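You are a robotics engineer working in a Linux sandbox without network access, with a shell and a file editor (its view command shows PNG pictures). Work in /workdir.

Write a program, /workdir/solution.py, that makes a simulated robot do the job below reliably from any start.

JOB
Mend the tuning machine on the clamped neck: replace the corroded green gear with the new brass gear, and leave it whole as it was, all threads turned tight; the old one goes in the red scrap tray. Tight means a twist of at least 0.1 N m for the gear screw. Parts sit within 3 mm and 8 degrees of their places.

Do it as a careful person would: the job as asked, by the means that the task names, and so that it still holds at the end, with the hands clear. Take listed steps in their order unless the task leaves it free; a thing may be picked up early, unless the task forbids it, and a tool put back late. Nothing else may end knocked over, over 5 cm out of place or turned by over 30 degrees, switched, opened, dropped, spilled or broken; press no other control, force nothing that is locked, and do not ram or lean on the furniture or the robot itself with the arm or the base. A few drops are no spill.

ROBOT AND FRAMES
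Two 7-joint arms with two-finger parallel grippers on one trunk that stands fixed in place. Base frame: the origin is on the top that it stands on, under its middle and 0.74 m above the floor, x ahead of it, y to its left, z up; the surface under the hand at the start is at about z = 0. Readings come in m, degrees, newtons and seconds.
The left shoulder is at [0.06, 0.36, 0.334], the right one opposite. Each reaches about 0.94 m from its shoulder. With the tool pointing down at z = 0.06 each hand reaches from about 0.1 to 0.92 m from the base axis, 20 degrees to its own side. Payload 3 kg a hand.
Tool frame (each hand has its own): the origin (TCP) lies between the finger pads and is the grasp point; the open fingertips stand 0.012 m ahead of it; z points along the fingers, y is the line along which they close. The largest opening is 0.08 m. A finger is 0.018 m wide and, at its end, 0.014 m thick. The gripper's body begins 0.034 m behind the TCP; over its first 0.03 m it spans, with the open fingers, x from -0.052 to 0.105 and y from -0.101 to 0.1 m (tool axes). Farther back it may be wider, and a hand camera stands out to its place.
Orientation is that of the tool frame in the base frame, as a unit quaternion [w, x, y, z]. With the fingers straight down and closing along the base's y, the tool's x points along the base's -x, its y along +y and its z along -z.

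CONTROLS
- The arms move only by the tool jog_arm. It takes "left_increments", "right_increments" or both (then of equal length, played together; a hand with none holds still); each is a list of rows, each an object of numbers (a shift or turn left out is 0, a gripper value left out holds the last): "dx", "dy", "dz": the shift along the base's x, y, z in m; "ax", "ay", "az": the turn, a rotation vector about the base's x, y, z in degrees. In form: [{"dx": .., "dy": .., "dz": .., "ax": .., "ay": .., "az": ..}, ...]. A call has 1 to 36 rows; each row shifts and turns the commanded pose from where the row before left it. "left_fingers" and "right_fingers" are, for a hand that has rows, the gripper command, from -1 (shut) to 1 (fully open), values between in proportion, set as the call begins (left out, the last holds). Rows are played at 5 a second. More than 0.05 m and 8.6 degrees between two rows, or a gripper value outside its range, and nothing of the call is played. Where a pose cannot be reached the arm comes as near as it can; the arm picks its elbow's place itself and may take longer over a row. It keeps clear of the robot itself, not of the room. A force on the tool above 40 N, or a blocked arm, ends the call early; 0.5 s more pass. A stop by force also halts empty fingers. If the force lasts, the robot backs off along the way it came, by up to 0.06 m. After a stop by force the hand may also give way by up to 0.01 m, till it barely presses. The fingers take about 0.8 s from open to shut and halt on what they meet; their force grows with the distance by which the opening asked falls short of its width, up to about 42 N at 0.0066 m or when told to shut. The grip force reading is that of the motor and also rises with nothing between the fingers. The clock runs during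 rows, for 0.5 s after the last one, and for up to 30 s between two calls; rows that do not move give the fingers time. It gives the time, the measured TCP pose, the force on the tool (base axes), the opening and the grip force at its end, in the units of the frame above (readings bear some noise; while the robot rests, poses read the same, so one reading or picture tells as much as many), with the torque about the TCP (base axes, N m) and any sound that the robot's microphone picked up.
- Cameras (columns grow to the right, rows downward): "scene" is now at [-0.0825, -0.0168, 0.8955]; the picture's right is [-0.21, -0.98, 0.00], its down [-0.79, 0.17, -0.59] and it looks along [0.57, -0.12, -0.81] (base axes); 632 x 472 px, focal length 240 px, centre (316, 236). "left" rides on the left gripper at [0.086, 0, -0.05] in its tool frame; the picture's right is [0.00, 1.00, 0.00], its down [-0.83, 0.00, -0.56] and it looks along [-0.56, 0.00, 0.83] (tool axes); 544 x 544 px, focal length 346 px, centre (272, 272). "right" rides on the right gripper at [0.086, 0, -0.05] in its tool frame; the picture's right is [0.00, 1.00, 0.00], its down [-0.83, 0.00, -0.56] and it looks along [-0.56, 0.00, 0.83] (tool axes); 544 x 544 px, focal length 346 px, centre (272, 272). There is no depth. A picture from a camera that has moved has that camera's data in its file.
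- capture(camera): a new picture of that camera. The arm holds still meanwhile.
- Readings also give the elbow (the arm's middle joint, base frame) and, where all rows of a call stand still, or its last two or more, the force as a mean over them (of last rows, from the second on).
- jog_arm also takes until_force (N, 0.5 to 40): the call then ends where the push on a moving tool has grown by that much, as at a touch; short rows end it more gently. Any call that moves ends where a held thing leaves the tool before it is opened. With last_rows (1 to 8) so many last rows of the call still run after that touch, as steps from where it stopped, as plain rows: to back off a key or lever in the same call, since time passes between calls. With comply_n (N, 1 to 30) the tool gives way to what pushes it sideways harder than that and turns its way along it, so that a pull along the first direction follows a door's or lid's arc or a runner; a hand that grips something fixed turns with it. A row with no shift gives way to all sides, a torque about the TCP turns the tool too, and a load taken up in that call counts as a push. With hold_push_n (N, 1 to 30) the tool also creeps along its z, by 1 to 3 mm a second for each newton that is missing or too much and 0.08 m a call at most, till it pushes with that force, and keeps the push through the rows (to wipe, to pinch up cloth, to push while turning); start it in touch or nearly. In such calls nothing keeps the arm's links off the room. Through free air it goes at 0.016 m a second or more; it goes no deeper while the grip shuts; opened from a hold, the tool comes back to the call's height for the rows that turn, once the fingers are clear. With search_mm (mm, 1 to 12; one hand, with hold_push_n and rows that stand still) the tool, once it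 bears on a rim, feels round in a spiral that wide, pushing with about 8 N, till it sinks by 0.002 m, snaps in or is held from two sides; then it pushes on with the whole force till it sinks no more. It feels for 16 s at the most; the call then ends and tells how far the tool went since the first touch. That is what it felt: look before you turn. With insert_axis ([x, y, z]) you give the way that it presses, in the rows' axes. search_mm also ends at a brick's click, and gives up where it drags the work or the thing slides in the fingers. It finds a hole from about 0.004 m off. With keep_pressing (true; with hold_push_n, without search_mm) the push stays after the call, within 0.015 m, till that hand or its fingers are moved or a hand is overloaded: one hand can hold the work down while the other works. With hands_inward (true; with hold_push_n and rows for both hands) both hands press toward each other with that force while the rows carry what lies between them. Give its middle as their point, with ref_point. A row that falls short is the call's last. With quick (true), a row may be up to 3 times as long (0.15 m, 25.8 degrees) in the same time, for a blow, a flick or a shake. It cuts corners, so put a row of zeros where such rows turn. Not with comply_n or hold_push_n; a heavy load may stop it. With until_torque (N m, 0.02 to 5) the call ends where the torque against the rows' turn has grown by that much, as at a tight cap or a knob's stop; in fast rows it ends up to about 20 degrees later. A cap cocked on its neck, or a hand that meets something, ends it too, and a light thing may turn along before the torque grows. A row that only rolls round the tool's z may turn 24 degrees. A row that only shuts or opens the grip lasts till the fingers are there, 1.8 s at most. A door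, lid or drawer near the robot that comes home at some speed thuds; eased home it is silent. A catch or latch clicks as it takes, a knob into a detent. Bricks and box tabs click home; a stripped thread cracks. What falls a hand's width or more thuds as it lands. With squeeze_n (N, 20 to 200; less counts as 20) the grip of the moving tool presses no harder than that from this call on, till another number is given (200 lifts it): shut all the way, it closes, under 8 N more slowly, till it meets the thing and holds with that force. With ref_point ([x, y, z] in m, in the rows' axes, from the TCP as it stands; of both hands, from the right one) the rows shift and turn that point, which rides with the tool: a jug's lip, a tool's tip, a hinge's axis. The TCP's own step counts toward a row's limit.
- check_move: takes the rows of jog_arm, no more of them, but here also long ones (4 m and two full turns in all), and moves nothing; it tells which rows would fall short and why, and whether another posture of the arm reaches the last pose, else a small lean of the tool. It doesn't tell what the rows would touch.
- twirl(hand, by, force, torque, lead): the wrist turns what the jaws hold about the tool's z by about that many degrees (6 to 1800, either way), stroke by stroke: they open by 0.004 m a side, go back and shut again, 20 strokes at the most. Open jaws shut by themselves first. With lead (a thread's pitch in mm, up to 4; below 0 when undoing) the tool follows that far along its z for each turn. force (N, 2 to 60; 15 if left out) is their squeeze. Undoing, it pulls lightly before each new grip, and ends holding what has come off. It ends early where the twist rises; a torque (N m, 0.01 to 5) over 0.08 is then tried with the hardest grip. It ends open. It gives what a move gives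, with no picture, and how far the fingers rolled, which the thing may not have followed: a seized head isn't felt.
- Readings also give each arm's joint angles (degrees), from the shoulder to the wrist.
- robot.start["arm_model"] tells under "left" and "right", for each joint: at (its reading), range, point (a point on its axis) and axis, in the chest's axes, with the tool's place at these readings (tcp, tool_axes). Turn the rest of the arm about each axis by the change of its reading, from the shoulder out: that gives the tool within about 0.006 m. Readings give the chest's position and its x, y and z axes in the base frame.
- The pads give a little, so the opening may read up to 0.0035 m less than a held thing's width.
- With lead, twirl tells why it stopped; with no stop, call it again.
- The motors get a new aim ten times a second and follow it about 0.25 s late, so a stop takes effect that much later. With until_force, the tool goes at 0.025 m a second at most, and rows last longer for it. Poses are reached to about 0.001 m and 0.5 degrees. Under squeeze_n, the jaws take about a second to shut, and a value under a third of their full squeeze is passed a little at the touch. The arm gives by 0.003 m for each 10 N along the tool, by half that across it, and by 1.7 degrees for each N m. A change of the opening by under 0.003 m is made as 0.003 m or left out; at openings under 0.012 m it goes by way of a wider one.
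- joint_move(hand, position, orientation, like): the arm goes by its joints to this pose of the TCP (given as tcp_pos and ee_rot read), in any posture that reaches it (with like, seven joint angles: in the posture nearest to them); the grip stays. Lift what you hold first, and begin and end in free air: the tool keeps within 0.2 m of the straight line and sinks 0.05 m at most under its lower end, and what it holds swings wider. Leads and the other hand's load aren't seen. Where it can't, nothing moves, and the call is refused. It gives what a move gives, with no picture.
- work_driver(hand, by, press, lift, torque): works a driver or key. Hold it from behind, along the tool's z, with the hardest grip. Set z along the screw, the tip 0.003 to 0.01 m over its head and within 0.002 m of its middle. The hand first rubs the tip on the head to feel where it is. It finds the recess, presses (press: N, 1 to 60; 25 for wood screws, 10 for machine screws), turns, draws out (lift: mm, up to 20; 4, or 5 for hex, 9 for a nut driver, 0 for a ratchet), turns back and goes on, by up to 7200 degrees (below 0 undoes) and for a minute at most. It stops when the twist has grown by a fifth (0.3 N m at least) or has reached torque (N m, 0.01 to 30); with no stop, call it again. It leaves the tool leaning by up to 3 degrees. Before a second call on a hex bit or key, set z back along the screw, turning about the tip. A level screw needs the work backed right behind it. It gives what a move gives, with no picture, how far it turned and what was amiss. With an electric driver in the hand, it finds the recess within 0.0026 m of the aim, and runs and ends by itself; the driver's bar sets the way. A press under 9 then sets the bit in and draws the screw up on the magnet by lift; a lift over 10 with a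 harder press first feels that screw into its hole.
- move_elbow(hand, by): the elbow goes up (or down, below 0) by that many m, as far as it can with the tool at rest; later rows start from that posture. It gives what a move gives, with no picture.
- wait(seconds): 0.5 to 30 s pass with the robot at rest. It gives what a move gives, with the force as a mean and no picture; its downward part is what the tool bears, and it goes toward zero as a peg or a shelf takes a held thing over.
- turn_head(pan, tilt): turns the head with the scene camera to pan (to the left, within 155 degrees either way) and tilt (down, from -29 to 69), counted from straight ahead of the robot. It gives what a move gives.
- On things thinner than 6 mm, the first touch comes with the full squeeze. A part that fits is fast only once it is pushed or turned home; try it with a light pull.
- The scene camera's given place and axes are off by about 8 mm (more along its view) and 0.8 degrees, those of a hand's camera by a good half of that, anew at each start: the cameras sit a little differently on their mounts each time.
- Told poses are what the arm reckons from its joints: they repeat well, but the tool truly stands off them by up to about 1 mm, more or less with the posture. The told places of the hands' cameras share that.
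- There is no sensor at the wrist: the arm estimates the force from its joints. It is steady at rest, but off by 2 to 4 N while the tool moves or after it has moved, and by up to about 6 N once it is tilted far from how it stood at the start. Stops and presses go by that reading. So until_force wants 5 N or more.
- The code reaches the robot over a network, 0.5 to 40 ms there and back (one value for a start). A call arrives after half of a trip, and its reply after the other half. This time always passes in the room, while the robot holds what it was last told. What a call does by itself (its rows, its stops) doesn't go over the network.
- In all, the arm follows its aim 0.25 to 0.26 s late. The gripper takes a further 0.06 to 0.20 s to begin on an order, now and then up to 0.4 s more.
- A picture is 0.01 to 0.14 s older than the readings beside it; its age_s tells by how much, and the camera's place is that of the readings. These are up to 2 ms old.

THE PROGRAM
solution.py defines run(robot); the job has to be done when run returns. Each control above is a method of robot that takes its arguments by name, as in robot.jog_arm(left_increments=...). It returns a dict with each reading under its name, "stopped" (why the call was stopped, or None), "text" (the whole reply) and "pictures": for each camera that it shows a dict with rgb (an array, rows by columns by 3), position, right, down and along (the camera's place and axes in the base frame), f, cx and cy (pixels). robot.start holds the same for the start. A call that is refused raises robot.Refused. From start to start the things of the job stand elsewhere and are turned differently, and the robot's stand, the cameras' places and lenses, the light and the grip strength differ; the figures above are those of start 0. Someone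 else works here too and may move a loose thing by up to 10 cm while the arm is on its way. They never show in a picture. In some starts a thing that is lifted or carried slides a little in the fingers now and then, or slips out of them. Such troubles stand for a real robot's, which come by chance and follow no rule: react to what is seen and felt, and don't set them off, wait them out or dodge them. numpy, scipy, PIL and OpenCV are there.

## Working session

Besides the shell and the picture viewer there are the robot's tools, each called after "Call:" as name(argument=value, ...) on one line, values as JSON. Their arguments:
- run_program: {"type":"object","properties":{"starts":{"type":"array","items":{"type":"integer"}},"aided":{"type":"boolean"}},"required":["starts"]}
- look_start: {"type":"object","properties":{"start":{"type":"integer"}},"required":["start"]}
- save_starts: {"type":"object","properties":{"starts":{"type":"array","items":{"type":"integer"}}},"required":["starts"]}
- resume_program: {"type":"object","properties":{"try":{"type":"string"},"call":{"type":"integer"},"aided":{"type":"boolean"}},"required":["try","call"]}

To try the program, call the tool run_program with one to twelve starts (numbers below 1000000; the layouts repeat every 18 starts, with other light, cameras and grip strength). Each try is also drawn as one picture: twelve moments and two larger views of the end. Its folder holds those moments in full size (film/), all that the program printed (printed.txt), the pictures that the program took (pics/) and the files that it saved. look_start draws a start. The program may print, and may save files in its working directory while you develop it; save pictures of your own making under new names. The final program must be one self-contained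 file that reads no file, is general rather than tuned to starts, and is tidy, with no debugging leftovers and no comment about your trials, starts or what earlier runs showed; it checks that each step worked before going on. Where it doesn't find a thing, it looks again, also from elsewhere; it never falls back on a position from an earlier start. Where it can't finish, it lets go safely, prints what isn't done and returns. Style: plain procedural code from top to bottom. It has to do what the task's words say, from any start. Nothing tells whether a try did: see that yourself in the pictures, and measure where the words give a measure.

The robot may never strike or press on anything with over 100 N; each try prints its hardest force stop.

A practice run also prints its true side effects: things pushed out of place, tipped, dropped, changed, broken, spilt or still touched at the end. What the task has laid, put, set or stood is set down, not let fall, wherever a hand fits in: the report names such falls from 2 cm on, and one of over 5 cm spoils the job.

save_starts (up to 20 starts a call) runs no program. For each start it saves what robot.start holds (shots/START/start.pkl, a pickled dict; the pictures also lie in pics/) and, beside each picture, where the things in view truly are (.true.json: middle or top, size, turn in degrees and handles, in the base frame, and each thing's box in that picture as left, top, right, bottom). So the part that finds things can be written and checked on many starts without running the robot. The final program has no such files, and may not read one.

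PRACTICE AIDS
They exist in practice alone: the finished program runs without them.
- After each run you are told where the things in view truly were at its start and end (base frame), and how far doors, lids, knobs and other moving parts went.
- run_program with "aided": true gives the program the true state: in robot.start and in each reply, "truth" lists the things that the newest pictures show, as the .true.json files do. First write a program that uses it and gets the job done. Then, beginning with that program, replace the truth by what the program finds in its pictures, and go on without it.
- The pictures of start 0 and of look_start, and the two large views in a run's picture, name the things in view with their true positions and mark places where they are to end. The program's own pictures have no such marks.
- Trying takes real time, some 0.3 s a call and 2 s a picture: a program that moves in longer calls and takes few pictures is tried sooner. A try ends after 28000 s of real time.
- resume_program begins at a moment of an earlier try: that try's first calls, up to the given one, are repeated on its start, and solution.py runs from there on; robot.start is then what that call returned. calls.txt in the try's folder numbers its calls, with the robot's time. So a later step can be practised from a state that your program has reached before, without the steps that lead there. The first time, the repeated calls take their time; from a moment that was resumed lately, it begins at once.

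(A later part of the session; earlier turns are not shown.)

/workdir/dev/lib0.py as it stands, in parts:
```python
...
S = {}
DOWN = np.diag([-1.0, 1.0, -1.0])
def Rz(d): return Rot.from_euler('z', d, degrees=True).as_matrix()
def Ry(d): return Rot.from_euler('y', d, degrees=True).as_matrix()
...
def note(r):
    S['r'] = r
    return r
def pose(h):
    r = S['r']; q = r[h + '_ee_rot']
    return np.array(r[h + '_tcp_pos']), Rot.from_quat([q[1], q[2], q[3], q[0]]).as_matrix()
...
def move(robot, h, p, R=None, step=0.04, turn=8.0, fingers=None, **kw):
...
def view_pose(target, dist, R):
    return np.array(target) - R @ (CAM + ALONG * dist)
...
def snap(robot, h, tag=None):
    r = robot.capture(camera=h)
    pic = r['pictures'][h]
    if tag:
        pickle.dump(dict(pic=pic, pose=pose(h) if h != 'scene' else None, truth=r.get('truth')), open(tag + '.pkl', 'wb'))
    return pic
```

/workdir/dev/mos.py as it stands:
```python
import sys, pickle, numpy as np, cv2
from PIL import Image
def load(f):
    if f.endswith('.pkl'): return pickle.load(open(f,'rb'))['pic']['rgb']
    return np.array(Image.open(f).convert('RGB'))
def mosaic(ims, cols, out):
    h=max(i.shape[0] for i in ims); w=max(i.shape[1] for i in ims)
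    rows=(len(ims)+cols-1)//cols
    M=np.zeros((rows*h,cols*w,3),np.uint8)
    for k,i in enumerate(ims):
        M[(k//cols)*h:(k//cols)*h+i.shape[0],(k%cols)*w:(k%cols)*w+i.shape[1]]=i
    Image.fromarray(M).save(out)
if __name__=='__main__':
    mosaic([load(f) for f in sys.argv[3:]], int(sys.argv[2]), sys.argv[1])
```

Call:
run_program(starts=[1], aided=true)

```text
start 1: the program ran to its end; ended at 37 s after 36 calls; force stops 0; side effects: tm driver is still touched; picture: runs/003_start1/film.png
truly, at the start (base frame, m): new brass gear middle [0.37, -0.052, 0.004], turned 5.0 degrees; thick gear washer middle [0.629, -0.105, 0.072], turned 180.0 degrees; gear screw middle [0.629, -0.105, 0.071], turned 180.0 degrees; corroded green gear middle [0.629, -0.105, 0.066], turned 180.0 degrees; tray top [0.453, -0.189, 0.004], turned -41.0 degrees; leaflet middle [0.396, -0.396, 0.133], turned 177.0 degrees; green cross screwdriver middle [0.294, -0.196, 0.082], turned 180.0 degrees; red scrap tray middle [0.453, -0.189, 0.011], turned -41.0 degrees
truly, at the end (base frame, m): new brass gear middle [0.37, -0.052, 0.004], turned 5.0 degrees; thick gear washer middle [0.629, -0.105, 0.072], turned 180.0 degrees; gear screw middle [0.629, -0.105, 0.071], turned 180.0 degrees; corroded green gear middle [0.629, -0.105, 0.066], turned 180.0 degrees; tray top [0.453, -0.189, 0.004], turned -41.0 degrees; green cross screwdriver middle [0.629, -0.105, 0.203], turned 180.0 degrees; red scrap tray middle [0.453, -0.189, 0.011], turned -41.0 degrees; leaflet middle [0.396, -0.396, 0.133], turned 177.0 degrees
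0.16, 0.08, -0.1]
right at [ 0.6282 -0.1052  0.25  ] err [-0.0008 -0.0002  0.    ] rot err [0. 0. 0.] F [0.0, 0.0, -1.3] gap 0.0799 t 20.1 []
right at [ 0.2949 -0.1963  0.2495] err [ 0.0009 -0.0003 -0.0005] rot err [ 0.     -0.1146 -0.1146] F [0.7, -0.9, 0.6] gap 0.0799 t 22.5 []
right at [ 0.2937 -0.1956  0.138 ] err [-0.0003  0.0004  0.    ] rot err [0.     0.1146 0.    ] F [-0.3, -1.1, 1.6] gap 0.0799 t 23.8 []
right at [ 0.2937 -0.1967  0.138 ] err [-0.0003 -0.0007  0.    ] rot err [0. 0. 0.] F [-0.3, -0.6, 1.2] gap 0.0799 t 24.6 []
clock: 26.1 | right_tcp_pos: [0.2938, -0.1966, 0.138] | right_ee_rot: [0.0, -0.004, 1.0, 0.0] | right_force: [-0.7, -0.5, 1.4] | right_mean force: [-0.58, -0.62, 1.51] | right_wrist_torque: [0.05, 0.02, -0.1] | right_finger_gap: 0.0248 | right_grasp_force: 32.0 | right_joint angles: [-4.3, -29.7, 53.7, 173.7, 46.0, 33.7, 4.4]
     gear screw [0.629, -0.105, 0.071] 180.0 0 [0.065, 0.078]
     green cross screwdriver [0.294, -0.196, 0.082] 180.0 1 [0.004, 0.159]
right at [ 0.2944 -0.1963  0.2607] err [ 0.0004 -0.0003  0.0007] rot err [ 0.     -0.1146  0.    ] F [-0.2, 0.6, -0.8] gap 0.0248 t 28.1 []
right at [ 0.6289 -0.105   0.2603] err [-0.0001  0.      0.0003] rot err [ 0.1146  0.1146 -0.1146] F [0.5, -1.0, -1.2] gap 0.0248 t 31.2 []
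clock: 32.3 | right_tcp_pos: [0.6288, -0.105, 0.2602] | right_ee_rot: [-0.001, 0.001, 1.0, 0.001] | right_force: [0.5, -0.8, -1.1] | right_mean force: [0.53, -0.82, -1.21] | right_wrist_torque: [0.08, 0.02, -0.18] | right_finger_gap: 0.0248 | right_grasp_force: 31.8 | right_joint angles: [-21.2, 25.2, 50.7, 106.2, -22.3, 59.3, 38.6]
     gear screw [0.629, -0.105, 0.071] 180.0 0 [0.065, 0.078]
     green cross screwdriver [0.629, -0.104, 0.204] 180.0 1 [0.126, 0.281]
left at [0.629  0.0848 0.2428] err [ 0.     -0.0002 -0.0006] rot err [0.1709 0.1758 0.044 ] F [1.4, -0.1, -1.5] gap 0.0799 t 35.2 []
left at [ 0.629  -0.014   0.1936] err [0.     0.001  0.0002] rot err [-0.4003 -0.2723 -0.1056] F [2.2, 3.1, 0.6] gap 0.0799 t 36.3 []
clock: 37.4 | right_tcp_pos: [0.6289, -0.1061, 0.2597] | right_ee_rot: [-0.001, 0.002, 1.0, 0.004] | right_force: [1.0, -3.6, -0.8] | right_mean force: [0.82, -3.73, -0.97] | right_wrist_torque: [0.22, 0.19, -0.19] | right_finger_gap: 0.0248 | right_grasp_force: 32.3 | right_joint angles: [-21.4, 25.1, 50.7, 106.4, -22.0, 59.0, 38.5]
     gear screw [0.629, -0.105, 0.071] 180.0 0 [0.065, 0.078]
     green cross screwdriver [0.629, -0.105, 0.203] 180.0 1 [0.125, 0.281]
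```

```bash
cd /workdir/runs/003_start1; head -22 printed.txt; python3 - <<'EOF'
import sys; sys.path.insert(0,'/workdir/dev')
from mos import *
mosaic([load(f'{n}.pkl') for n in 'd0 d1 d2 d3 l0'.split()],3,'/tmp/b.png')
EOF
tail -8 calls.txt
```

```text
left at [0.4502 0.3502 0.3501] err [0.0002 0.0002 0.0001] rot err [-0.1146  0.      0.    ] F [0.6, -2.9, 1.7] gap 0.0799 t 2.3 []
right at [ 0.4497 -0.1204  0.3707] err [-0.0003 -0.0004  0.0007] rot err [-0.1146  0.     -0.1146] F [0.3, -0.3, 0.4] gap 0.0799 t 4.6 []
right at [ 0.6293 -0.1056  0.1599] err [ 0.0003 -0.0006 -0.0001] rot err [-0.1146  0.2292 -0.1146] F [-0.4, 0.5, 1.0] gap 0.0799 t 6.5 []
zero [ 0.6289 -0.1055  0.1598] [0.0, 0.0, 1.0, 0.0]
zero [ 0.6289 -0.1055  0.1599] [0.0, 0.0, 1.0, 0.0]
right at [ 0.6292 -0.1044  0.1598] err [ 0.0002  0.0006 -0.0002] rot err [0. 0. 0.] F [-0.4, -0.4, 1.1] gap 0.0799 t 8.7 []
right at [ 0.6292 -0.1044  0.1598] err [ 0.0002  0.0006 -0.0002] rot err [0. 0. 0.] F [-0.4, -0.4, 1.0] gap 0.0799 t 9.4 []
right at [ 0.6288 -0.1055  0.1597] err [-0.0002 -0.0005 -0.0003] rot err [0. 0. 0.] F [0.0, 0.8, 1.2] gap 0.0799 t 10.2 []
d 0.0002 [ 0.6288 -0.1054  0.1597] [0.0, 0.0, 1.0, 0.0] [0.0, 0.7, 1.1] [-0.02, 0.12, 0.01]
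d 0.0002 [ 0.6288 -0.1055  0.1597] [0.0, 0.0, 1.0, 0.0] [0.1, 0.6, 1.3] [0.0, 0.12, 0.0]
d 0.0002 [ 0.6288 -0.1054  0.1597] [0.0, 0.0, 1.0, 0.0] [0.1, 0.6, 1.2] [-0.01, 0.12, 0.0]
d 0.0002 [ 0.6291 -0.105   0.1604] [0.0, 0.0, 1.0, 0.0] [0.3, 0.6, 0.3] [-0.15, 0.08, -0.11]
d -0.0002 [ 0.6291 -0.1052  0.1602] [0.0, 0.0, 1.0, 0.0] [0.3, 0.7, 0.5] [-0.16, 0.08, -0.1]
d -0.0002 [ 0.6291 -0.1052  0.1603] [0.0, 0.0, 1.0, 0.0] [0.4, 0.7, 0.3] [-0.16, 0.09, -0.1]
d -0.0002 [ 0.6291 -0.1052  0.1603] [0.0, 0.0, 1.0, 0.0] [0.4, 0.7, 0.3] [-0.16, 0.08, -0.11]
d -0.0002 [ 0.6291 -0.1052  0.1603] [0.0, 0.0, 1.0, 0.0] [0.4, 0.8, 0.3] [-0.16, 0.09, -0.1]
d 0.0005 [ 0.6291 -0.1052  0.1603] [0.0, 0.0, 1.0, 0.0] [0.5, 0.7, 0.4] [-0.16, 0.1, -0.1]
d 0.0005 [ 0.6291 -0.1052  0.1603] [0.0, 0.0, 1.0, 0.0] [0.3, 0.7, 0.4] [-0.16, 0.09, -0.1]
d -0.0005 [ 0.6291 -0.1052  0.1603] [0.0, 0.0, 1.0, 0.0] [0.4, 0.7, 0.2] [-0.16, 0.09, -0.1]
d -0.0005 [ 0.6291 -0.1052  0.1603] [0.0, 0.0, 1.0, 0.0] [0.3, 0.7, 0.3] [-0.16, 0.08, -0.1]
right at [ 0.6282 -0.1052  0.25  ] err [-0.0008 -0.0002  0.    ] rot err [0. 0. 0.] F [0.0, 0.0, -1.3] gap 0.0799 t 20.1 []
right at [ 0.2949 -0.1963  0.2495] err [ 0.0009 -0.0003 -0.0005] rot err [ 0.     -0.1146 -0.1146] F [0.7, -0.9, 0.6] gap 0.0799 t 22.5 []
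29 28.1 s capture
30 31.2 s jog_arm
31 31.2 s capture
32 32.3 s wait
33 35.2 s jog_arm
34 36.3 s jog_arm
35 36.4 s capture
36 37.4 s wait
```

View /tmp/b.png

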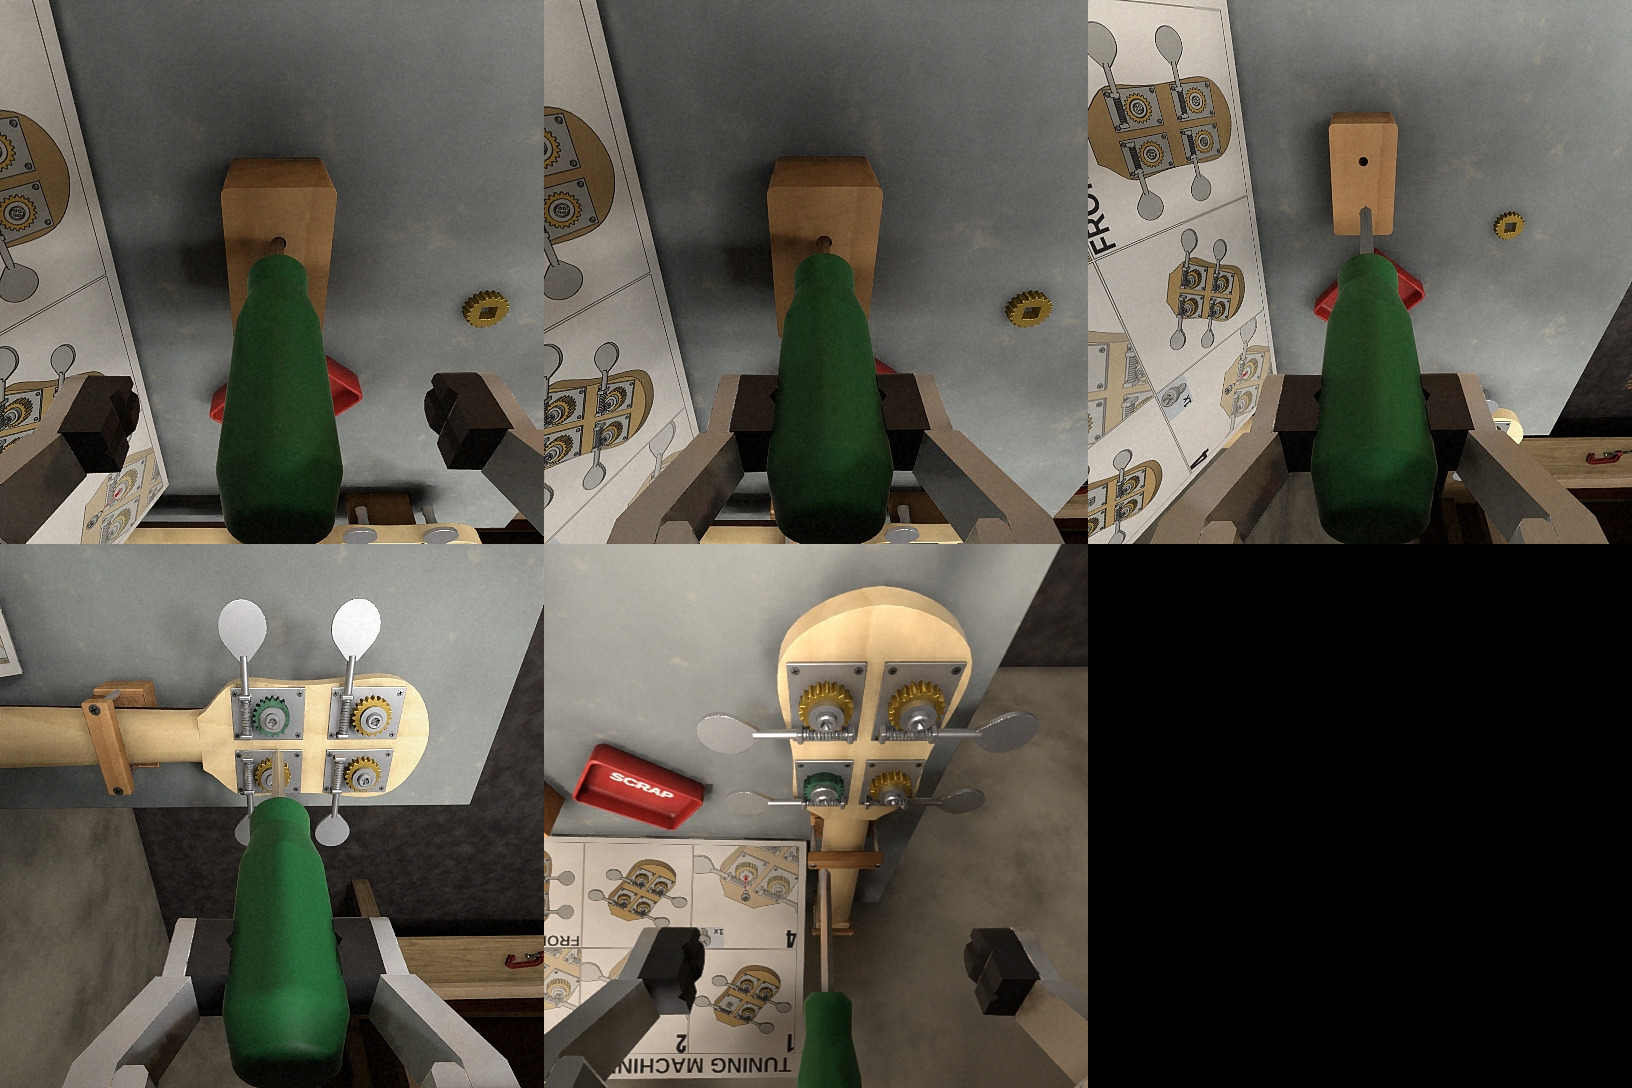

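View /workdir/runs/003_start1/film.png

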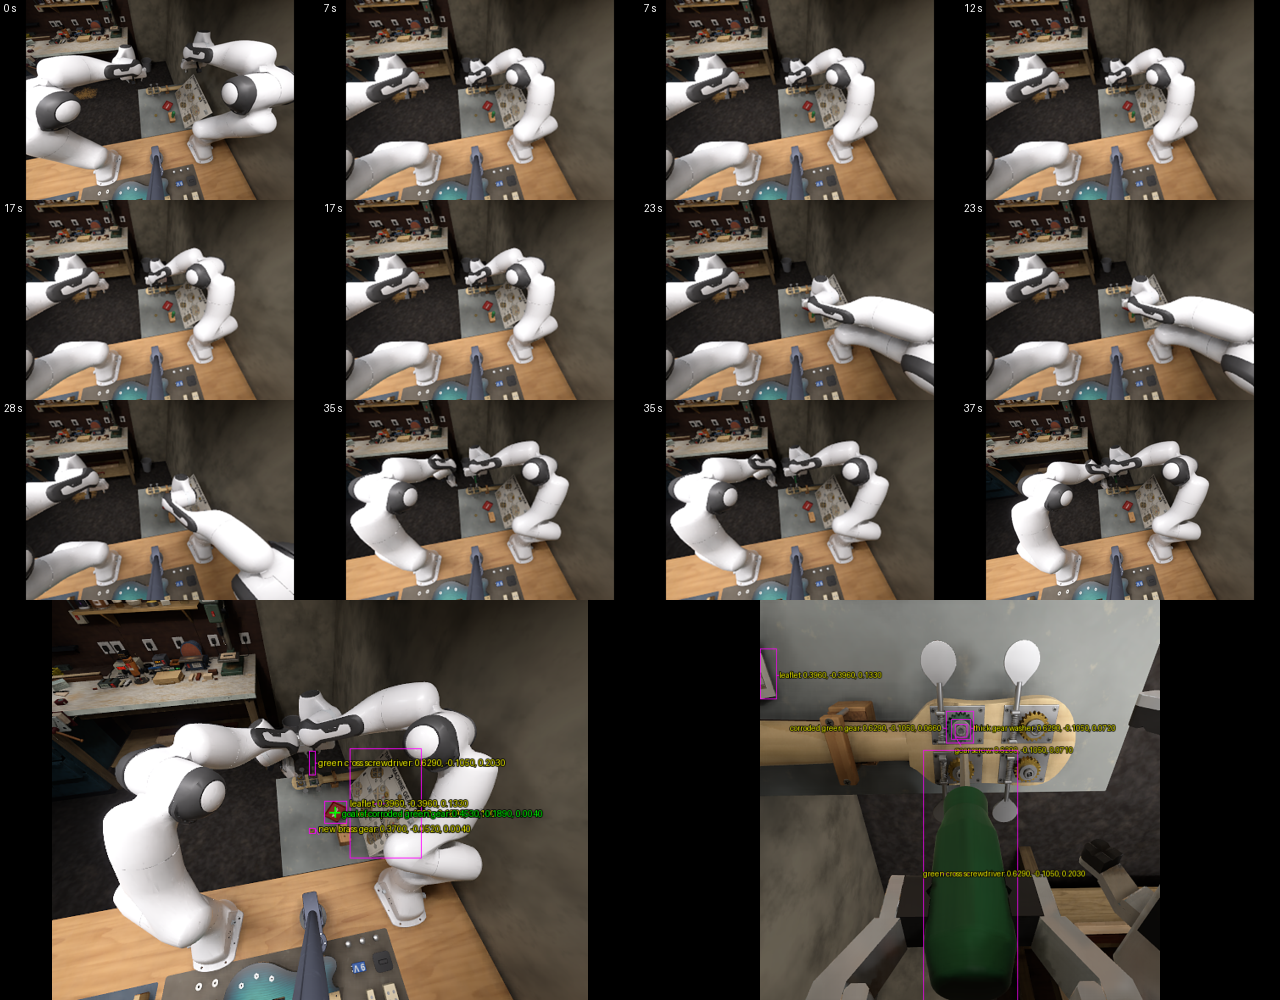

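```bash
cd /workdir; cat >> dev/lib0.py <<'EOF'
def short(r,h='right',names=('gear screw','green cross screwdriver')):
    o='left' if h=='right' else 'right'
    keep=[l for l in r['text'].split('\n') if not l.startswith((o,'chest','head',h+'_elbow',h+"_joint"))]
    print(' | '.join(keep).replace(h+'_',''))
    for t in r.get('truth', []):
        if t['name'] in names: print('    ', t['name'], t['centre'], t['yaw'], t['tilt'], t['foot_top_z'])
EOF
cat > dev/e3.py <<'EOF'
def run(robot):
    note(robot.start); h='right'
    move(robot, h, [0.629, -0.105, 0.218], DOWN); snap(robot,h,'d0')
    for k in range(4):
        r=note(robot.work_driver(hand=h, by=-540, press=10, lift=4)); short(r); print(r.keys())
        snap(robot,h,f'w{k}')
        short(note(robot.wait(seconds=0.5)))
EOF
cat dev/lib0.py dev/e3.py > solution.py
```

```text
(no output)
```

Call:
resume_program(try="003_start1", call=32, aided=true)

```text
start 1: the program ran to its end; ended at 167 s after 14 calls; force stops 0; side effects: none; picture: runs/004_start1/film.png
truly, at the start (base frame, m): new brass gear middle [0.37, -0.052, 0.004], turned 5.0 degrees; thick gear washer middle [0.629, -0.105, 0.072], turned 180.0 degrees; gear screw middle [0.629, -0.105, 0.071], turned 180.0 degrees; corroded green gear middle [0.629, -0.105, 0.066], turned 180.0 degrees; tray top [0.453, -0.189, 0.004], turned -41.0 degrees; leaflet middle [0.396, -0.396, 0.133], turned 177.0 degrees; green cross screwdriver middle [0.294, -0.196, 0.082], turned 180.0 degrees; red scrap tray middle [0.453, -0.189, 0.011], turned -41.0 degrees
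truly, at the end (base frame, m): new brass gear middle [0.37, -0.052, 0.004], turned 5.0 degrees; thick gear washer middle [0.629, -0.105, 0.072], turned -179.0 degrees; gear screw middle [0.629, -0.105, 0.075], turned -130.0 degrees; corroded green gear middle [0.629, -0.105, 0.066], turned -180.0 degrees; tray top [0.453, -0.189, 0.004], turned -41.0 degrees; green cross screwdriver middle [0.618, -0.119, 0.154], turned 140.0 degrees; red scrap tray middle [0.453, -0.189, 0.011], turned -41.0 degrees; leaflet middle [0.396, -0.396, 0.133], turned 177.0 degrees
finger_gap: 0.0248 | grasp_force: 31.7
     gear screw [0.629, -0.105, 0.074] 95.0 0 [0.067, 0.08]
     green cross screwdriver [0.629, -0.105, 0.156] -1.0 0 [0.079, 0.234]
clock: 152.7 | tcp_pos: [0.6268, -0.1057, 0.2137] | ee_rot: [-0.006, 0.984, -0.177, -0.01] | force: [0.8, -1.0, 0.0] | wrist_torque: [0.13, 0.0, -0.03] | finger_gap: 0.0248 | grasp_force: 31.3 | turned: -538.0
     gear screw [0.629, -0.105, 0.076] -110.0 0 [0.07, 0.083]
     green cross screwdriver [0.628, -0.105, 0.157] -20.0 0 [0.08, 0.235]
dict_keys(['stopped', 'text', 'clock', 'left_tcp_pos', 'left_ee_rot', 'left_force', 'left_wrist_torque', 'left_finger_gap', 'left_grasp_force', 'left_joint angles', 'left_elbow', 'right_tcp_pos', 'right_ee_rot', 'right_force', 'right_wrist_torque', 'right_finger_gap', 'right_grasp_force', 'right_joint angles', 'right_elbow', 'chest position', 'chest axes', 'head pan, tilt', 'turned', 'truth', 'pictures'])
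clock: 153.8 | tcp_pos: [0.6268, -0.1057, 0.2135] | ee_rot: [-0.005, 0.984, -0.177, -0.011] | force: [0.1, -1.2, -0.1] | mean force: [0.41, -1.13, -0.16] | wrist_torque: [0.17, -0.16, -0.08] | finger_gap: 0.0248 | grasp_force: 32.1
     gear screw [0.629, -0.105, 0.076] -110.0 0 [0.07, 0.083]
     green cross screwdriver [0.628, -0.105, 0.157] -20.0 0 [0.079, 0.235]
clock: 166.4 | tcp_pos: [0.6297, -0.1054, 0.2075] | ee_rot: [0.011, -0.492, 0.871, 0.003] | force: [-0.2, -1.1, 0.1] | wrist_torque: [0.03, 0.0, -0.1] | finger_gap: 0.0 | grasp_force: 22.9 | stopped: the held thing left the tool; the commanded pose is now the measured one | turned: -79.0
     gear screw [0.629, -0.105, 0.075] -130.0 0 [0.069, 0.082]
     green cross screwdriver [0.618, -0.119, 0.154] 140.0 14 [0.076, 0.233]
dict_keys(['stopped', 'text', 'clock', 'left_tcp_pos', 'left_ee_rot', 'left_force', 'left_wrist_torque', 'left_finger_gap', 'left_grasp_force', 'left_joint angles', 'left_elbow', 'right_tcp_pos', 'right_ee_rot', 'right_force', 'right_wrist_torque', 'right_finger_gap', 'right_grasp_force', 'right_joint angles', 'right_elbow', 'chest position', 'chest axes', 'head pan, tilt', 'turned', 'truth', 'pictures'])
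clock: 167.4 | tcp_pos: [0.6287, -0.1052, 0.2075] | ee_rot: [0.011, -0.492, 0.871, 0.004] | force: [-0.2, -0.6, 0.6] | mean force: [-0.37, -0.69, 0.63] | wrist_torque: [-0.04, 0.04, -0.16] | finger_gap: 0.0 | grasp_force: 22.3
     gear screw [0.629, -0.105, 0.075] -130.0 0 [0.069, 0.082]
     green cross screwdriver [0.618, -0.119, 0.154] 140.0 14 [0.076, 0.233]
```

```bash
cd /workdir/runs/004_start1; grep -v dict_keys printed.txt | head -14; cat calls.txt | tail -16; python3 - <<'EOF'
import sys; sys.path.insert(0,'/workdir/dev')
from mos import *
def z(f,x,y,r,s=400): return cv2.resize(load(f)[y-r:y+r,x-r:x+r],(s,s),interpolation=cv2.INTER_CUBIC)
mosaic([z(f'{n}.pkl',277,215,60) for n in 'd0 w0 w1 w2'.split()]+[cv2.resize(load('w3.pkl'),(400,400))],5,'/tmp/b.png')
EOF
```

```text
right at [ 0.629  -0.1048  0.2169] err [ 0.      0.0002 -0.0011] rot err [ 0.1146  0.1146 -0.1146] F [0.1, -0.8, 1.1] gap 0.0248 t 34.0 []
clock: 81.1 | tcp_pos: [0.628, -0.1053, 0.2111] | ee_rot: [0.005, -0.46, 0.888, 0.0] | force: [-1.1, -0.6, 0.9] | wrist_torque: [0.12, -0.04, -0.05] | finger_gap: 0.0248 | grasp_force: 32.3 | turned: -538.0
     gear screw [0.629, -0.105, 0.073] -29.0 0 [0.066, 0.079]
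     green cross screwdriver [0.628, -0.105, 0.155] -125.0 0 [0.077, 0.232]
clock: 82.2 | tcp_pos: [0.6281, -0.1052, 0.2111] | ee_rot: [0.005, -0.46, 0.888, 0.0] | force: [-1.2, -0.7, 1.1] | mean force: [-1.13, -0.75, 1.05] | wrist_torque: [0.09, -0.05, -0.05] | finger_gap: 0.0248 | grasp_force: 32.0
     gear screw [0.629, -0.105, 0.073] -29.0 0 [0.066, 0.079]
     green cross screwdriver [0.628, -0.105, 0.155] -125.0 0 [0.077, 0.232]
clock: 117.8 | tcp_pos: [0.6284, -0.1056, 0.2129] | ee_rot: [-0.001, 1.0, -0.012, -0.009] | force: [-0.3, -1.0, -0.3] | wrist_torque: [0.0, 0.02, -0.08] | finger_gap: 0.0248 | grasp_force: 31.9 | turned: -539.0
     gear screw [0.629, -0.105, 0.074] 95.0 0 [0.067, 0.08]
     green cross screwdriver [0.628, -0.105, 0.156] -1.0 0 [0.079, 0.234]
clock: 118.9 | tcp_pos: [0.6285, -0.1056, 0.213] | ee_rot: [-0.001, 1.0, -0.012, -0.009] | force: [-0.4, -0.9, -0.4] | mean force: [-0.32, -0.96, -0.37] | wrist_torque: [-0.01, 0.01, -0.08] | finger_gap: 0.0248 | grasp_force: 31.7
     gear screw [0.629, -0.105, 0.074] 95.0 0 [0.067, 0.08]
     green cross screwdriver [0.629, -0.105, 0.156] -1.0 0 [0.079, 0.234]
clock: 152.7 | tcp_pos: [0.6268, -0.1057, 0.2137] | ee_rot: [-0.006, 0.984, -0.177, -0.01] | force: [0.8, -1.0, 0.0] | wrist_torque: [0.13, 0.0, -0.03] | finger_gap: 0.0248 | grasp_force: 31.3 | turned: -538.0
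31 31.2 s capture
32 32.3 s wait
33 34.0 s jog_arm
34 34.0 s capture
35 81.1 s work_driver
36 81.2 s capture
37 82.2 s wait
38 117.8 s work_driver
39 117.9 s capture
40 118.9 s wait
41 152.7 s work_driver
42 152.8 s capture
43 153.8 s wait
44 166.4 s work_driver
45 166.4 s capture
46 167.4 s wait
```

View /tmp/b.png

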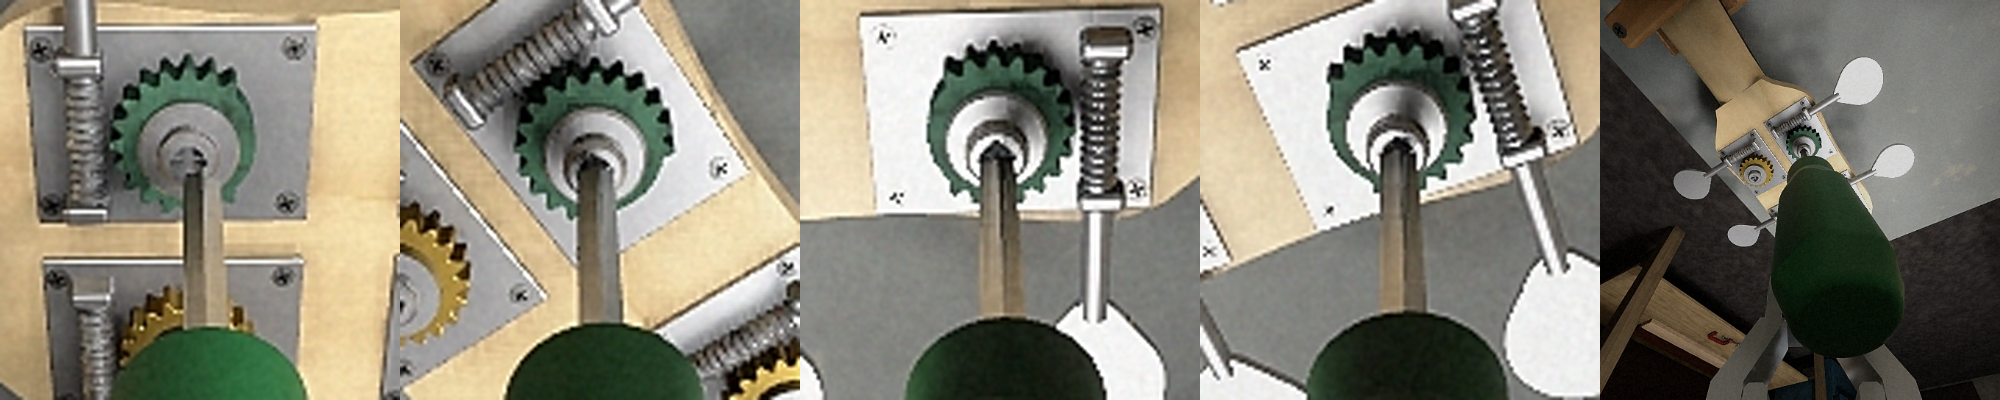

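```bash
cd /workdir; cat > dev/e4.py <<'EOF'
def run(robot):
    note(robot.start); h='right'
    N=('gear screw','thick gear washer','corroded green gear')
    move(robot, 'left', [0.45, 0.35, 0.35], DOWN)
    move(robot, h, [0.45, -0.12, 0.37], DOWN)
    move(robot, h, [0.629, -0.105, 0.12], DOWN, fingers=-0.5)
    move(robot, h, [0.629, -0.105, 0.0868], DOWN, step=0.01); snap(robot,h,'t0')
    r=note(robot.twirl(hand=h, by=-360, force=40, lead=-1)); short(r,h,N); snap(robot,h,'t1'); short(note(robot.wait(seconds=0.5)),h,N)
    r=note(robot.twirl(hand=h, by=-360, force=60, lead=-1, torque=0.5)); short(r,h,N); snap(robot,h,'t2'); short(note(robot.wait(seconds=0.5)),h,N)
    r=note(robot.twirl(hand=h, by=-1500, force=15, lead=-1)); short(r,h,N); snap(robot,h,'t3'); short(note(robot.wait(seconds=0.5)),h,N)
EOF
cat dev/lib0.py dev/e4.py > solution.py
```

```text
(no output)
```

Call:
run_program(starts=[1], aided=true)

```text
start 1: the program ran to its end; ended at 123 s after 14 calls; force stops 0; side effects: tm screw is still touched; picture: runs/005_start1/film.png
truly, at the start (base frame, m): new brass gear middle [0.37, -0.052, 0.004], turned 5.0 degrees; thick gear washer middle [0.629, -0.105, 0.072], turned 180.0 degrees; gear screw middle [0.629, -0.105, 0.071], turned 180.0 degrees; corroded green gear middle [0.629, -0.105, 0.066], turned 180.0 degrees; tray top [0.453, -0.189, 0.004], turned -41.0 degrees; leaflet middle [0.396, -0.396, 0.133], turned 177.0 degrees; green cross screwdriver middle [0.294, -0.196, 0.082], turned 180.0 degrees; red scrap tray middle [0.453, -0.189, 0.011], turned -41.0 degrees
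truly, at the end (base frame, m): new brass gear middle [0.37, -0.052, 0.004], turned 5.0 degrees; thick gear washer middle [0.629, -0.105, 0.072], turned -179.0 degrees; gear screw middle [0.629, -0.105, 0.08], turned -111.0 degrees; corroded green gear middle [0.629, -0.105, 0.066], turned -180.0 degrees; tray top [0.453, -0.189, 0.004], turned -41.0 degrees; red scrap tray middle [0.453, -0.189, 0.011], turned -41.0 degrees; green cross screwdriver middle [0.294, -0.196, 0.082], turned 180.0 degrees; leaflet middle [0.396, -0.396, 0.133], turned 177.0 degrees
finger_gap: 0.0166 | grasp_force: 0.0 | fingers rolled: -360.0 | strokes: 3
     thick gear washer [0.629, -0.105, 0.072] -179.0 0 [0.07, 0.074]
     gear screw [0.629, -0.105, 0.072] 179.0 0 [0.066, 0.079]
     corroded green gear [0.629, -0.105, 0.066] -180.0 0 [0.062, 0.07]
clock: 32.6 | tcp_pos: [0.6285, -0.1055, 0.0879] | ee_rot: [0.003, 1.0, 0.0, 0.004] | force: [0.4, 0.4, 1.7] | mean force: [0.4, 0.53, 1.69] | wrist_torque: [0.0, 0.1, -0.11] | finger_gap: 0.0166 | grasp_force: 0.0
     thick gear washer [0.629, -0.105, 0.072] -179.0 0 [0.07, 0.074]
     gear screw [0.629, -0.105, 0.072] 179.0 0 [0.066, 0.079]
     corroded green gear [0.629, -0.105, 0.066] -180.0 0 [0.062, 0.07]
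clock: 66.1 | tcp_pos: [0.6287, -0.1054, 0.0889] | ee_rot: [0.002, 1.0, 0.001, 0.006] | force: [-0.7, 0.6, 0.7] | mean force: [-0.69, 0.59, 0.77] | wrist_torque: [-0.05, 0.04, -0.04] | finger_gap: 0.0166 | grasp_force: 0.0 | fingers rolled: -360.0 | strokes: 3
     thick gear washer [0.629, -0.105, 0.072] -179.0 0 [0.07, 0.074]
     gear screw [0.629, -0.105, 0.073] 179.0 0 [0.067, 0.08]
     corroded green gear [0.629, -0.105, 0.066] -180.0 0 [0.062, 0.07]
clock: 67.1 | tcp_pos: [0.6287, -0.1054, 0.0889] | ee_rot: [0.002, 1.0, 0.001, 0.006] | force: [-0.6, 0.5, 0.7] | mean force: [-0.71, 0.59, 0.72] | wrist_torque: [-0.04, 0.05, -0.02] | finger_gap: 0.0166 | grasp_force: 0.1
     thick gear washer [0.629, -0.105, 0.072] -179.0 0 [0.07, 0.074]
     gear screw [0.629, -0.105, 0.073] 179.0 0 [0.067, 0.08]
     corroded green gear [0.629, -0.105, 0.066] -180.0 0 [0.062, 0.07]
clock: 122.3 | tcp_pos: [0.6287, -0.1055, 0.0964] | ee_rot: [0.006, 0.811, 0.585, 0.006] | force: [-1.0, -0.6, 0.0] | wrist_torque: [0.09, -0.01, -0.21] | finger_gap: 0.0097 | grasp_force: 19.1 | fingers rolled: -790.0 | strokes: 5 | stopped: it has come off its thread and is still held
     thick gear washer [0.629, -0.105, 0.072] -179.0 0 [0.07, 0.074]
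     gear screw [0.629, -0.105, 0.08] -111.0 1 [0.074, 0.087]
     corroded green gear [0.629, -0.105, 0.066] -180.0 0 [0.062, 0.07]
clock: 123.3 | tcp_pos: [0.6287, -0.1055, 0.0963] | ee_rot: [0.006, 0.811, 0.585, 0.006] | force: [-1.0, -0.6, 0.2] | mean force: [-1.06, -0.66, 0.03] | wrist_torque: [0.08, 0.0, -0.21] | finger_gap: 0.0094 | grasp_force: 31.4
     thick gear washer [0.629, -0.105, 0.072] -179.0 0 [0.07, 0.074]
     gear screw [0.629, -0.105, 0.08] -111.0 1 [0.074, 0.087]
     corroded green gear [0.629, -0.105, 0.066] -180.0 0 [0.062, 0.07]
```

```bash
cd /workdir; cat runs/005_start1/printed.txt
```

```text
left at [0.4497 0.3507 0.3497] err [-0.0003  0.0007 -0.0003] rot err [-0.1146  0.      0.    ] F [0.5, -3.3, 1.6] gap 0.0799 t 2.3 []
right at [ 0.4503 -0.1191  0.3706] err [0.0003 0.0009 0.0006] rot err [-0.1146  0.      0.    ] F [0.0, -0.6, 0.5] gap 0.0799 t 4.6 []
right at [ 0.6287 -0.1045  0.1207] err [-0.0003  0.0005  0.0007] rot err [0.1146 0.2292 0.    ] F [-1.0, 0.4, 1.4] gap 0.0198 t 6.7 []
right at [ 0.6297 -0.1056  0.0858] err [ 0.0007 -0.0006 -0.001 ] rot err [ 0.1146  0.     -0.1146] F [-0.4, -1.1, 0.3] gap 0.0198 t 8.0 []
clock: 31.6 | tcp_pos: [0.6285, -0.1055, 0.0879] | ee_rot: [0.003, 1.0, 0.0, 0.004] | force: [0.5, 0.6, 1.8] | mean force: [0.41, 0.56, 1.7] | wrist_torque: [-0.02, 0.11, -0.11] | finger_gap: 0.0166 | grasp_force: 0.0 | fingers rolled: -360.0 | strokes: 3
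     thick gear washer [0.629, -0.105, 0.072] -179.0 0 [0.07, 0.074]
     gear screw [0.629, -0.105, 0.072] 179.0 0 [0.066, 0.079]
     corroded green gear [0.629, -0.105, 0.066] -180.0 0 [0.062, 0.07]
clock: 32.6 | tcp_pos: [0.6285, -0.1055, 0.0879] | ee_rot: [0.003, 1.0, 0.0, 0.004] | force: [0.4, 0.4, 1.7] | mean force: [0.4, 0.53, 1.69] | wrist_torque: [0.0, 0.1, -0.11] | finger_gap: 0.0166 | grasp_force: 0.0
     thick gear washer [0.629, -0.105, 0.072] -179.0 0 [0.07, 0.074]
     gear screw [0.629, -0.105, 0.072] 179.0 0 [0.066, 0.079]
     corroded green gear [0.629, -0.105, 0.066] -180.0 0 [0.062, 0.07]
clock: 66.1 | tcp_pos: [0.6287, -0.1054, 0.0889] | ee_rot: [0.002, 1.0, 0.001, 0.006] | force: [-0.7, 0.6, 0.7] | mean force: [-0.69, 0.59, 0.77] | wrist_torque: [-0.05, 0.04, -0.04] | finger_gap: 0.0166 | grasp_force: 0.0 | fingers rolled: -360.0 | strokes: 3
     thick gear washer [0.629, -0.105, 0.072] -179.0 0 [0.07, 0.074]
     gear screw [0.629, -0.105, 0.073] 179.0 0 [0.067, 0.08]
     corroded green gear [0.629, -0.105, 0.066] -180.0 0 [0.062, 0.07]
clock: 67.1 | tcp_pos: [0.6287, -0.1054, 0.0889] | ee_rot: [0.002, 1.0, 0.001, 0.006] | force: [-0.6, 0.5, 0.7] | mean force: [-0.71, 0.59, 0.72] | wrist_torque: [-0.04, 0.05, -0.02] | finger_gap: 0.0166 | grasp_force: 0.1
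     thick gear washer [0.629, -0.105, 0.072] -179.0 0 [0.07, 0.074]
     gear screw [0.629, -0.105, 0.073] 179.0 0 [0.067, 0.08]
     corroded green gear [0.629, -0.105, 0.066] -180.0 0 [0.062, 0.07]
clock: 122.3 | tcp_pos: [0.6287, -0.1055, 0.0964] | ee_rot: [0.006, 0.811, 0.585, 0.006] | force: [-1.0, -0.6, 0.0] | wrist_torque: [0.09, -0.01, -0.21] | finger_gap: 0.0097 | grasp_force: 19.1 | fingers rolled: -790.0 | strokes: 5 | stopped: it has come off its thread and is still held
     thick gear washer [0.629, -0.105, 0.072] -179.0 0 [0.07, 0.074]
     gear screw [0.629, -0.105, 0.08] -111.0 1 [0.074, 0.087]
     corroded green gear [0.629, -0.105, 0.066] -180.0 0 [0.062, 0.07]
clock: 123.3 | tcp_pos: [0.6287, -0.1055, 0.0963] | ee_rot: [0.006, 0.811, 0.585, 0.006] | force: [-1.0, -0.6, 0.2] | mean force: [-1.06, -0.66, 0.03] | wrist_torque: [0.08, 0.0, -0.21] | finger_gap: 0.0094 | grasp_force: 31.4
     thick gear washer [0.629, -0.105, 0.072] -179.0 0 [0.07, 0.074]
     gear screw [0.629, -0.105, 0.08] -111.0 1 [0.074, 0.087]
     corroded green gear [0.629, -0.105, 0.066] -180.0 0 [0.062, 0.07]
```

```bash
cd /workdir; cat >> dev/lib0.py <<'EOF'
def grip(robot,h,gap,n=3,**kw):
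    r=note(robot.jog_arm(**{h+'_increments':[{}]*n, h+'_fingers': float(np.clip(gap/0.04-1,-1,1))},**kw)); return r
def tell(*names):
    for t in S['r'].get('truth', []):
        if t['name'] in names: print('    ', t['name'], t['centre'], t['yaw'], t['tilt'], t['foot_top_z'])
EOF
cat > dev/e5.py <<'EOF'
def run(robot):
    note(robot.start); h='right'
    N=('gear screw','thick gear washer','corroded green gear','new brass gear')
    R=pose(h)[1]
    snap(robot,h,'s0')
    move(robot, h, [0.629, -0.105, 0.115], step=0.01); snap(robot,h,'s1')
    move(robot, h, [0.54, -0.05, 0.115], DOWN); snap(robot,h,'s2')
    move(robot, h, [0.54, -0.05, 0.03], DOWN); snap(robot,h,'s3'); tell(*N)
    r=move(robot, h, [0.54, -0.05, 0.018], DOWN, step=0.001, until_force=5); short(r,h,N); snap(robot,h,'s4')
    r=grip(robot,h,0.025); short(r,h,N); snap(robot,h,'s5')
    move(robot, h, [0.54, -0.05, 0.115], DOWN); snap(robot,h,'s6'); tell(*N)
    R=Rz(90)@DOWN
    move(robot, h, [0.629, -0.105, 0.115], R, fingers=-0.3); snap(robot,h,'w0')
    move(robot, h, [0.629, -0.105, 0.083], R, step=0.01); snap(robot,h,'w1')
    r=grip(robot,h,0); short(r,h,N); snap(robot,h,'w2')
    move(robot, h, [0.629, -0.105, 0.115], R, step=0.01); snap(robot,h,'w3')
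    move(robot, h, [0.54, -0.1, 0.115], R)
    move(robot, h, [0.54, -0.1, 0.02], R); snap(robot,h,'w4')
    r=move(robot, h, [0.54, -0.1, 0.008], R, step=0.001, until_force=5); short(r,h,N)
    r=grip(robot,h,0.03); short(r,h,N); snap(robot,h,'w5')
    move(robot, h, [0.54, -0.1, 0.115], R)
    move(robot, h, [0.629, -0.105, 0.115], R, fingers=-0.1); snap(robot,h,'g0')
    move(robot, h, [0.629, -0.105, 0.0755], R, step=0.01); snap(robot,h,'g1')
    r=grip(robot,h,0); short(r,h,N); snap(robot,h,'g2')
    move(robot, h, [0.629, -0.105, 0.115], R, step=0.005); snap(robot,h,'g3')
    move(robot, h, [0.453, -0.189, 0.115], DOWN)
    move(robot, h, [0.453, -0.189, 0.03], DOWN);  snap(robot,h,'g4')
    r=move(robot, h, [0.453, -0.189, 0.01], DOWN, step=0.002, until_force=5); short(r,h,N)
    r=grip(robot,h,0.036); short(r,h,N); snap(robot,h,'g5')
    move(robot, h, [0.453, -0.189, 0.13], DOWN); snap(robot,h,'g6')
    R3 = Ry(34.3) @ DOWN
    move(robot, h, view_pose([0.629,-0.105,0.07], 0.12, R3), R3, fingers=1); snap(robot, h, 'p0')
    move(robot, h, view_pose([0.54,-0.08,0.0], 0.19, R3), R3, fingers=1); snap(robot, h, 'p1')
    move(robot, h, view_pose([0.54,-0.08,0.0], 0.13, R3), R3, fingers=1); snap(robot, h, 'p2')
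    move(robot, h, view_pose([0.54,-0.08,0.0], 0.22, R3), R3, fingers=1)
EOF
cat dev/lib0.py dev/e5.py > solution.py; tail -2 runs/005_start1/calls.txt
```

```text
13 122.3 s capture
14 123.3 s wait
```

Call:
resume_program(try="005_start1", call=14, aided=true)

```text
start 1: the program ran to its end; ended at 171 s after 53 calls; force stops 0; side effects: none; picture: runs/006_start1/film.png
truly, at the start (base frame, m): new brass gear middle [0.37, -0.052, 0.004], turned 5.0 degrees; thick gear washer middle [0.629, -0.105, 0.072], turned 180.0 degrees; gear screw middle [0.629, -0.105, 0.071], turned 180.0 degrees; corroded green gear middle [0.629, -0.105, 0.066], turned 180.0 degrees; tray top [0.453, -0.189, 0.004], turned -41.0 degrees; leaflet middle [0.396, -0.396, 0.133], turned 177.0 degrees; green cross screwdriver middle [0.294, -0.196, 0.082], turned 180.0 degrees; red scrap tray middle [0.453, -0.189, 0.011], turned -41.0 degrees
truly, at the end (base frame, m): new brass gear middle [0.37, -0.052, 0.004], turned 5.0 degrees; thick gear washer middle [0.629, -0.105, 0.072], turned -179.0 degrees; gear screw middle [0.563, -0.084, 0.004], turned -124.0 degrees; corroded green gear middle [0.629, -0.105, 0.066], turned -180.0 degrees; tray top [0.453, -0.189, 0.004], turned -41.0 degrees; red scrap tray middle [0.453, -0.189, 0.011], turned -41.0 degrees; green cross screwdriver middle [0.294, -0.196, 0.082], turned 180.0 degrees; leaflet middle [0.396, -0.376, 0.133], turned 175.0 degrees
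t at [ 0.5963 -0.1151  0.1126] err [0.1433 0.0739 0.0826] rot err [  5.0944  -7.7038 -78.5289] F [0.0, -0.5, 0.9] gap 0.0 t 164.3 []
stopped stopped in row 4 (right hand): the arm was blocked; the commanded pose is now the measured one
right at [ 0.5959 -0.1148  0.1122] err [0.1429 0.0742 0.1022] rot err [  4.966   -7.5731 -78.4621] F [-0.4, -0.9, 1.3] gap 0.0 t 165.5 []
clock: 165.5 | tcp_pos: [0.5959, -0.1148, 0.1122] | ee_rot: [0.061, 0.632, 0.772, 0.04] | force: [-0.4, -0.9, 1.3] | wrist_torque: [0.18, -0.03, -0.03] | finger_gap: 0.0 | grasp_force: 25.1 | right joints allow a turn about the tool's z of: [330.0, 0.0] | the right forearm leant on something, up to 19 N | hardest press of base, trunk or arm so far: 36 N | stops so far: 4 | stopped in row 4 (right hand): the arm was blocked; the commanded pose is now the measured one
     new brass gear [0.37, -0.052, 0.004] 5.0 0 [0.0, 0.008]
     thick gear washer [0.629, -0.105, 0.072] -179.0 0 [0.07, 0.074]
     gear screw [0.563, -0.084, 0.004] -124.0 71 [-0.004, 0.013]
     corroded green gear [0.629, -0.105, 0.066] -180.0 0 [0.062, 0.07]
clock: 167.1 | tcp_pos: [0.5949, -0.1144, 0.112] | ee_rot: [0.06, 0.632, 0.772, 0.041] | force: [0.4, -0.9, 1.2] | mean force: [0.26, -0.94, 1.28] | wrist_torque: [0.24, 0.03, -0.05] | finger_gap: 0.036 | grasp_force: 0.0 | right joints allow a turn about the tool's z of: [330.0, 0.0] | the right forearm leant on something, up to 5 N | hardest press of base, trunk or arm so far: 36 N | stops so far: 4
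     new brass gear [0.37, -0.052, 0.004] 5.0 0 [0.0, 0.008]
     thick gear washer [0.629, -0.105, 0.072] -179.0 0 [0.07, 0.074]
     gear screw [0.563, -0.084, 0.004] -124.0 71 [-0.004, 0.013]
     corroded green gear [0.629, -0.105, 0.066] -180.0 0 [0.062, 0.07]
right at [ 0.5949 -0.1144  0.112 ] err [ 0.1419  0.0746 -0.018 ] rot err [  5.0902  -7.449  -78.4633] F [0.4, -0.9, 1.3] gap 0.036 t 167.8 []
right at [ 0.5952 -0.1147  0.1119] err [-0.0767 -0.0097  0.0117] rot err [-18.759  -36.2076 -77.9657] F [-0.4, -0.3, 1.1] gap 0.0799 t 169.1 []
right at [ 0.5952 -0.1147  0.1119] err [ 0.0123 -0.0347  0.0117] rot err [-18.759  -36.2076 -77.9657] F [-0.4, -0.4, 1.2] gap 0.0799 t 169.9 []
right at [ 0.5952 -0.1147  0.1119] err [ 0.0123 -0.0347  0.0717] rot err [-18.759  -36.2076 -77.9657] F [-0.5, -0.4, 1.2] gap 0.0799 t 170.6 []
right at [ 0.5952 -0.1147  0.1119] err [ 0.0122 -0.0347 -0.0183] rot err [-18.759  -36.2076 -77.9657] F [-0.3, -0.5, 1.3] gap 0.0799 t 171.4 []
```

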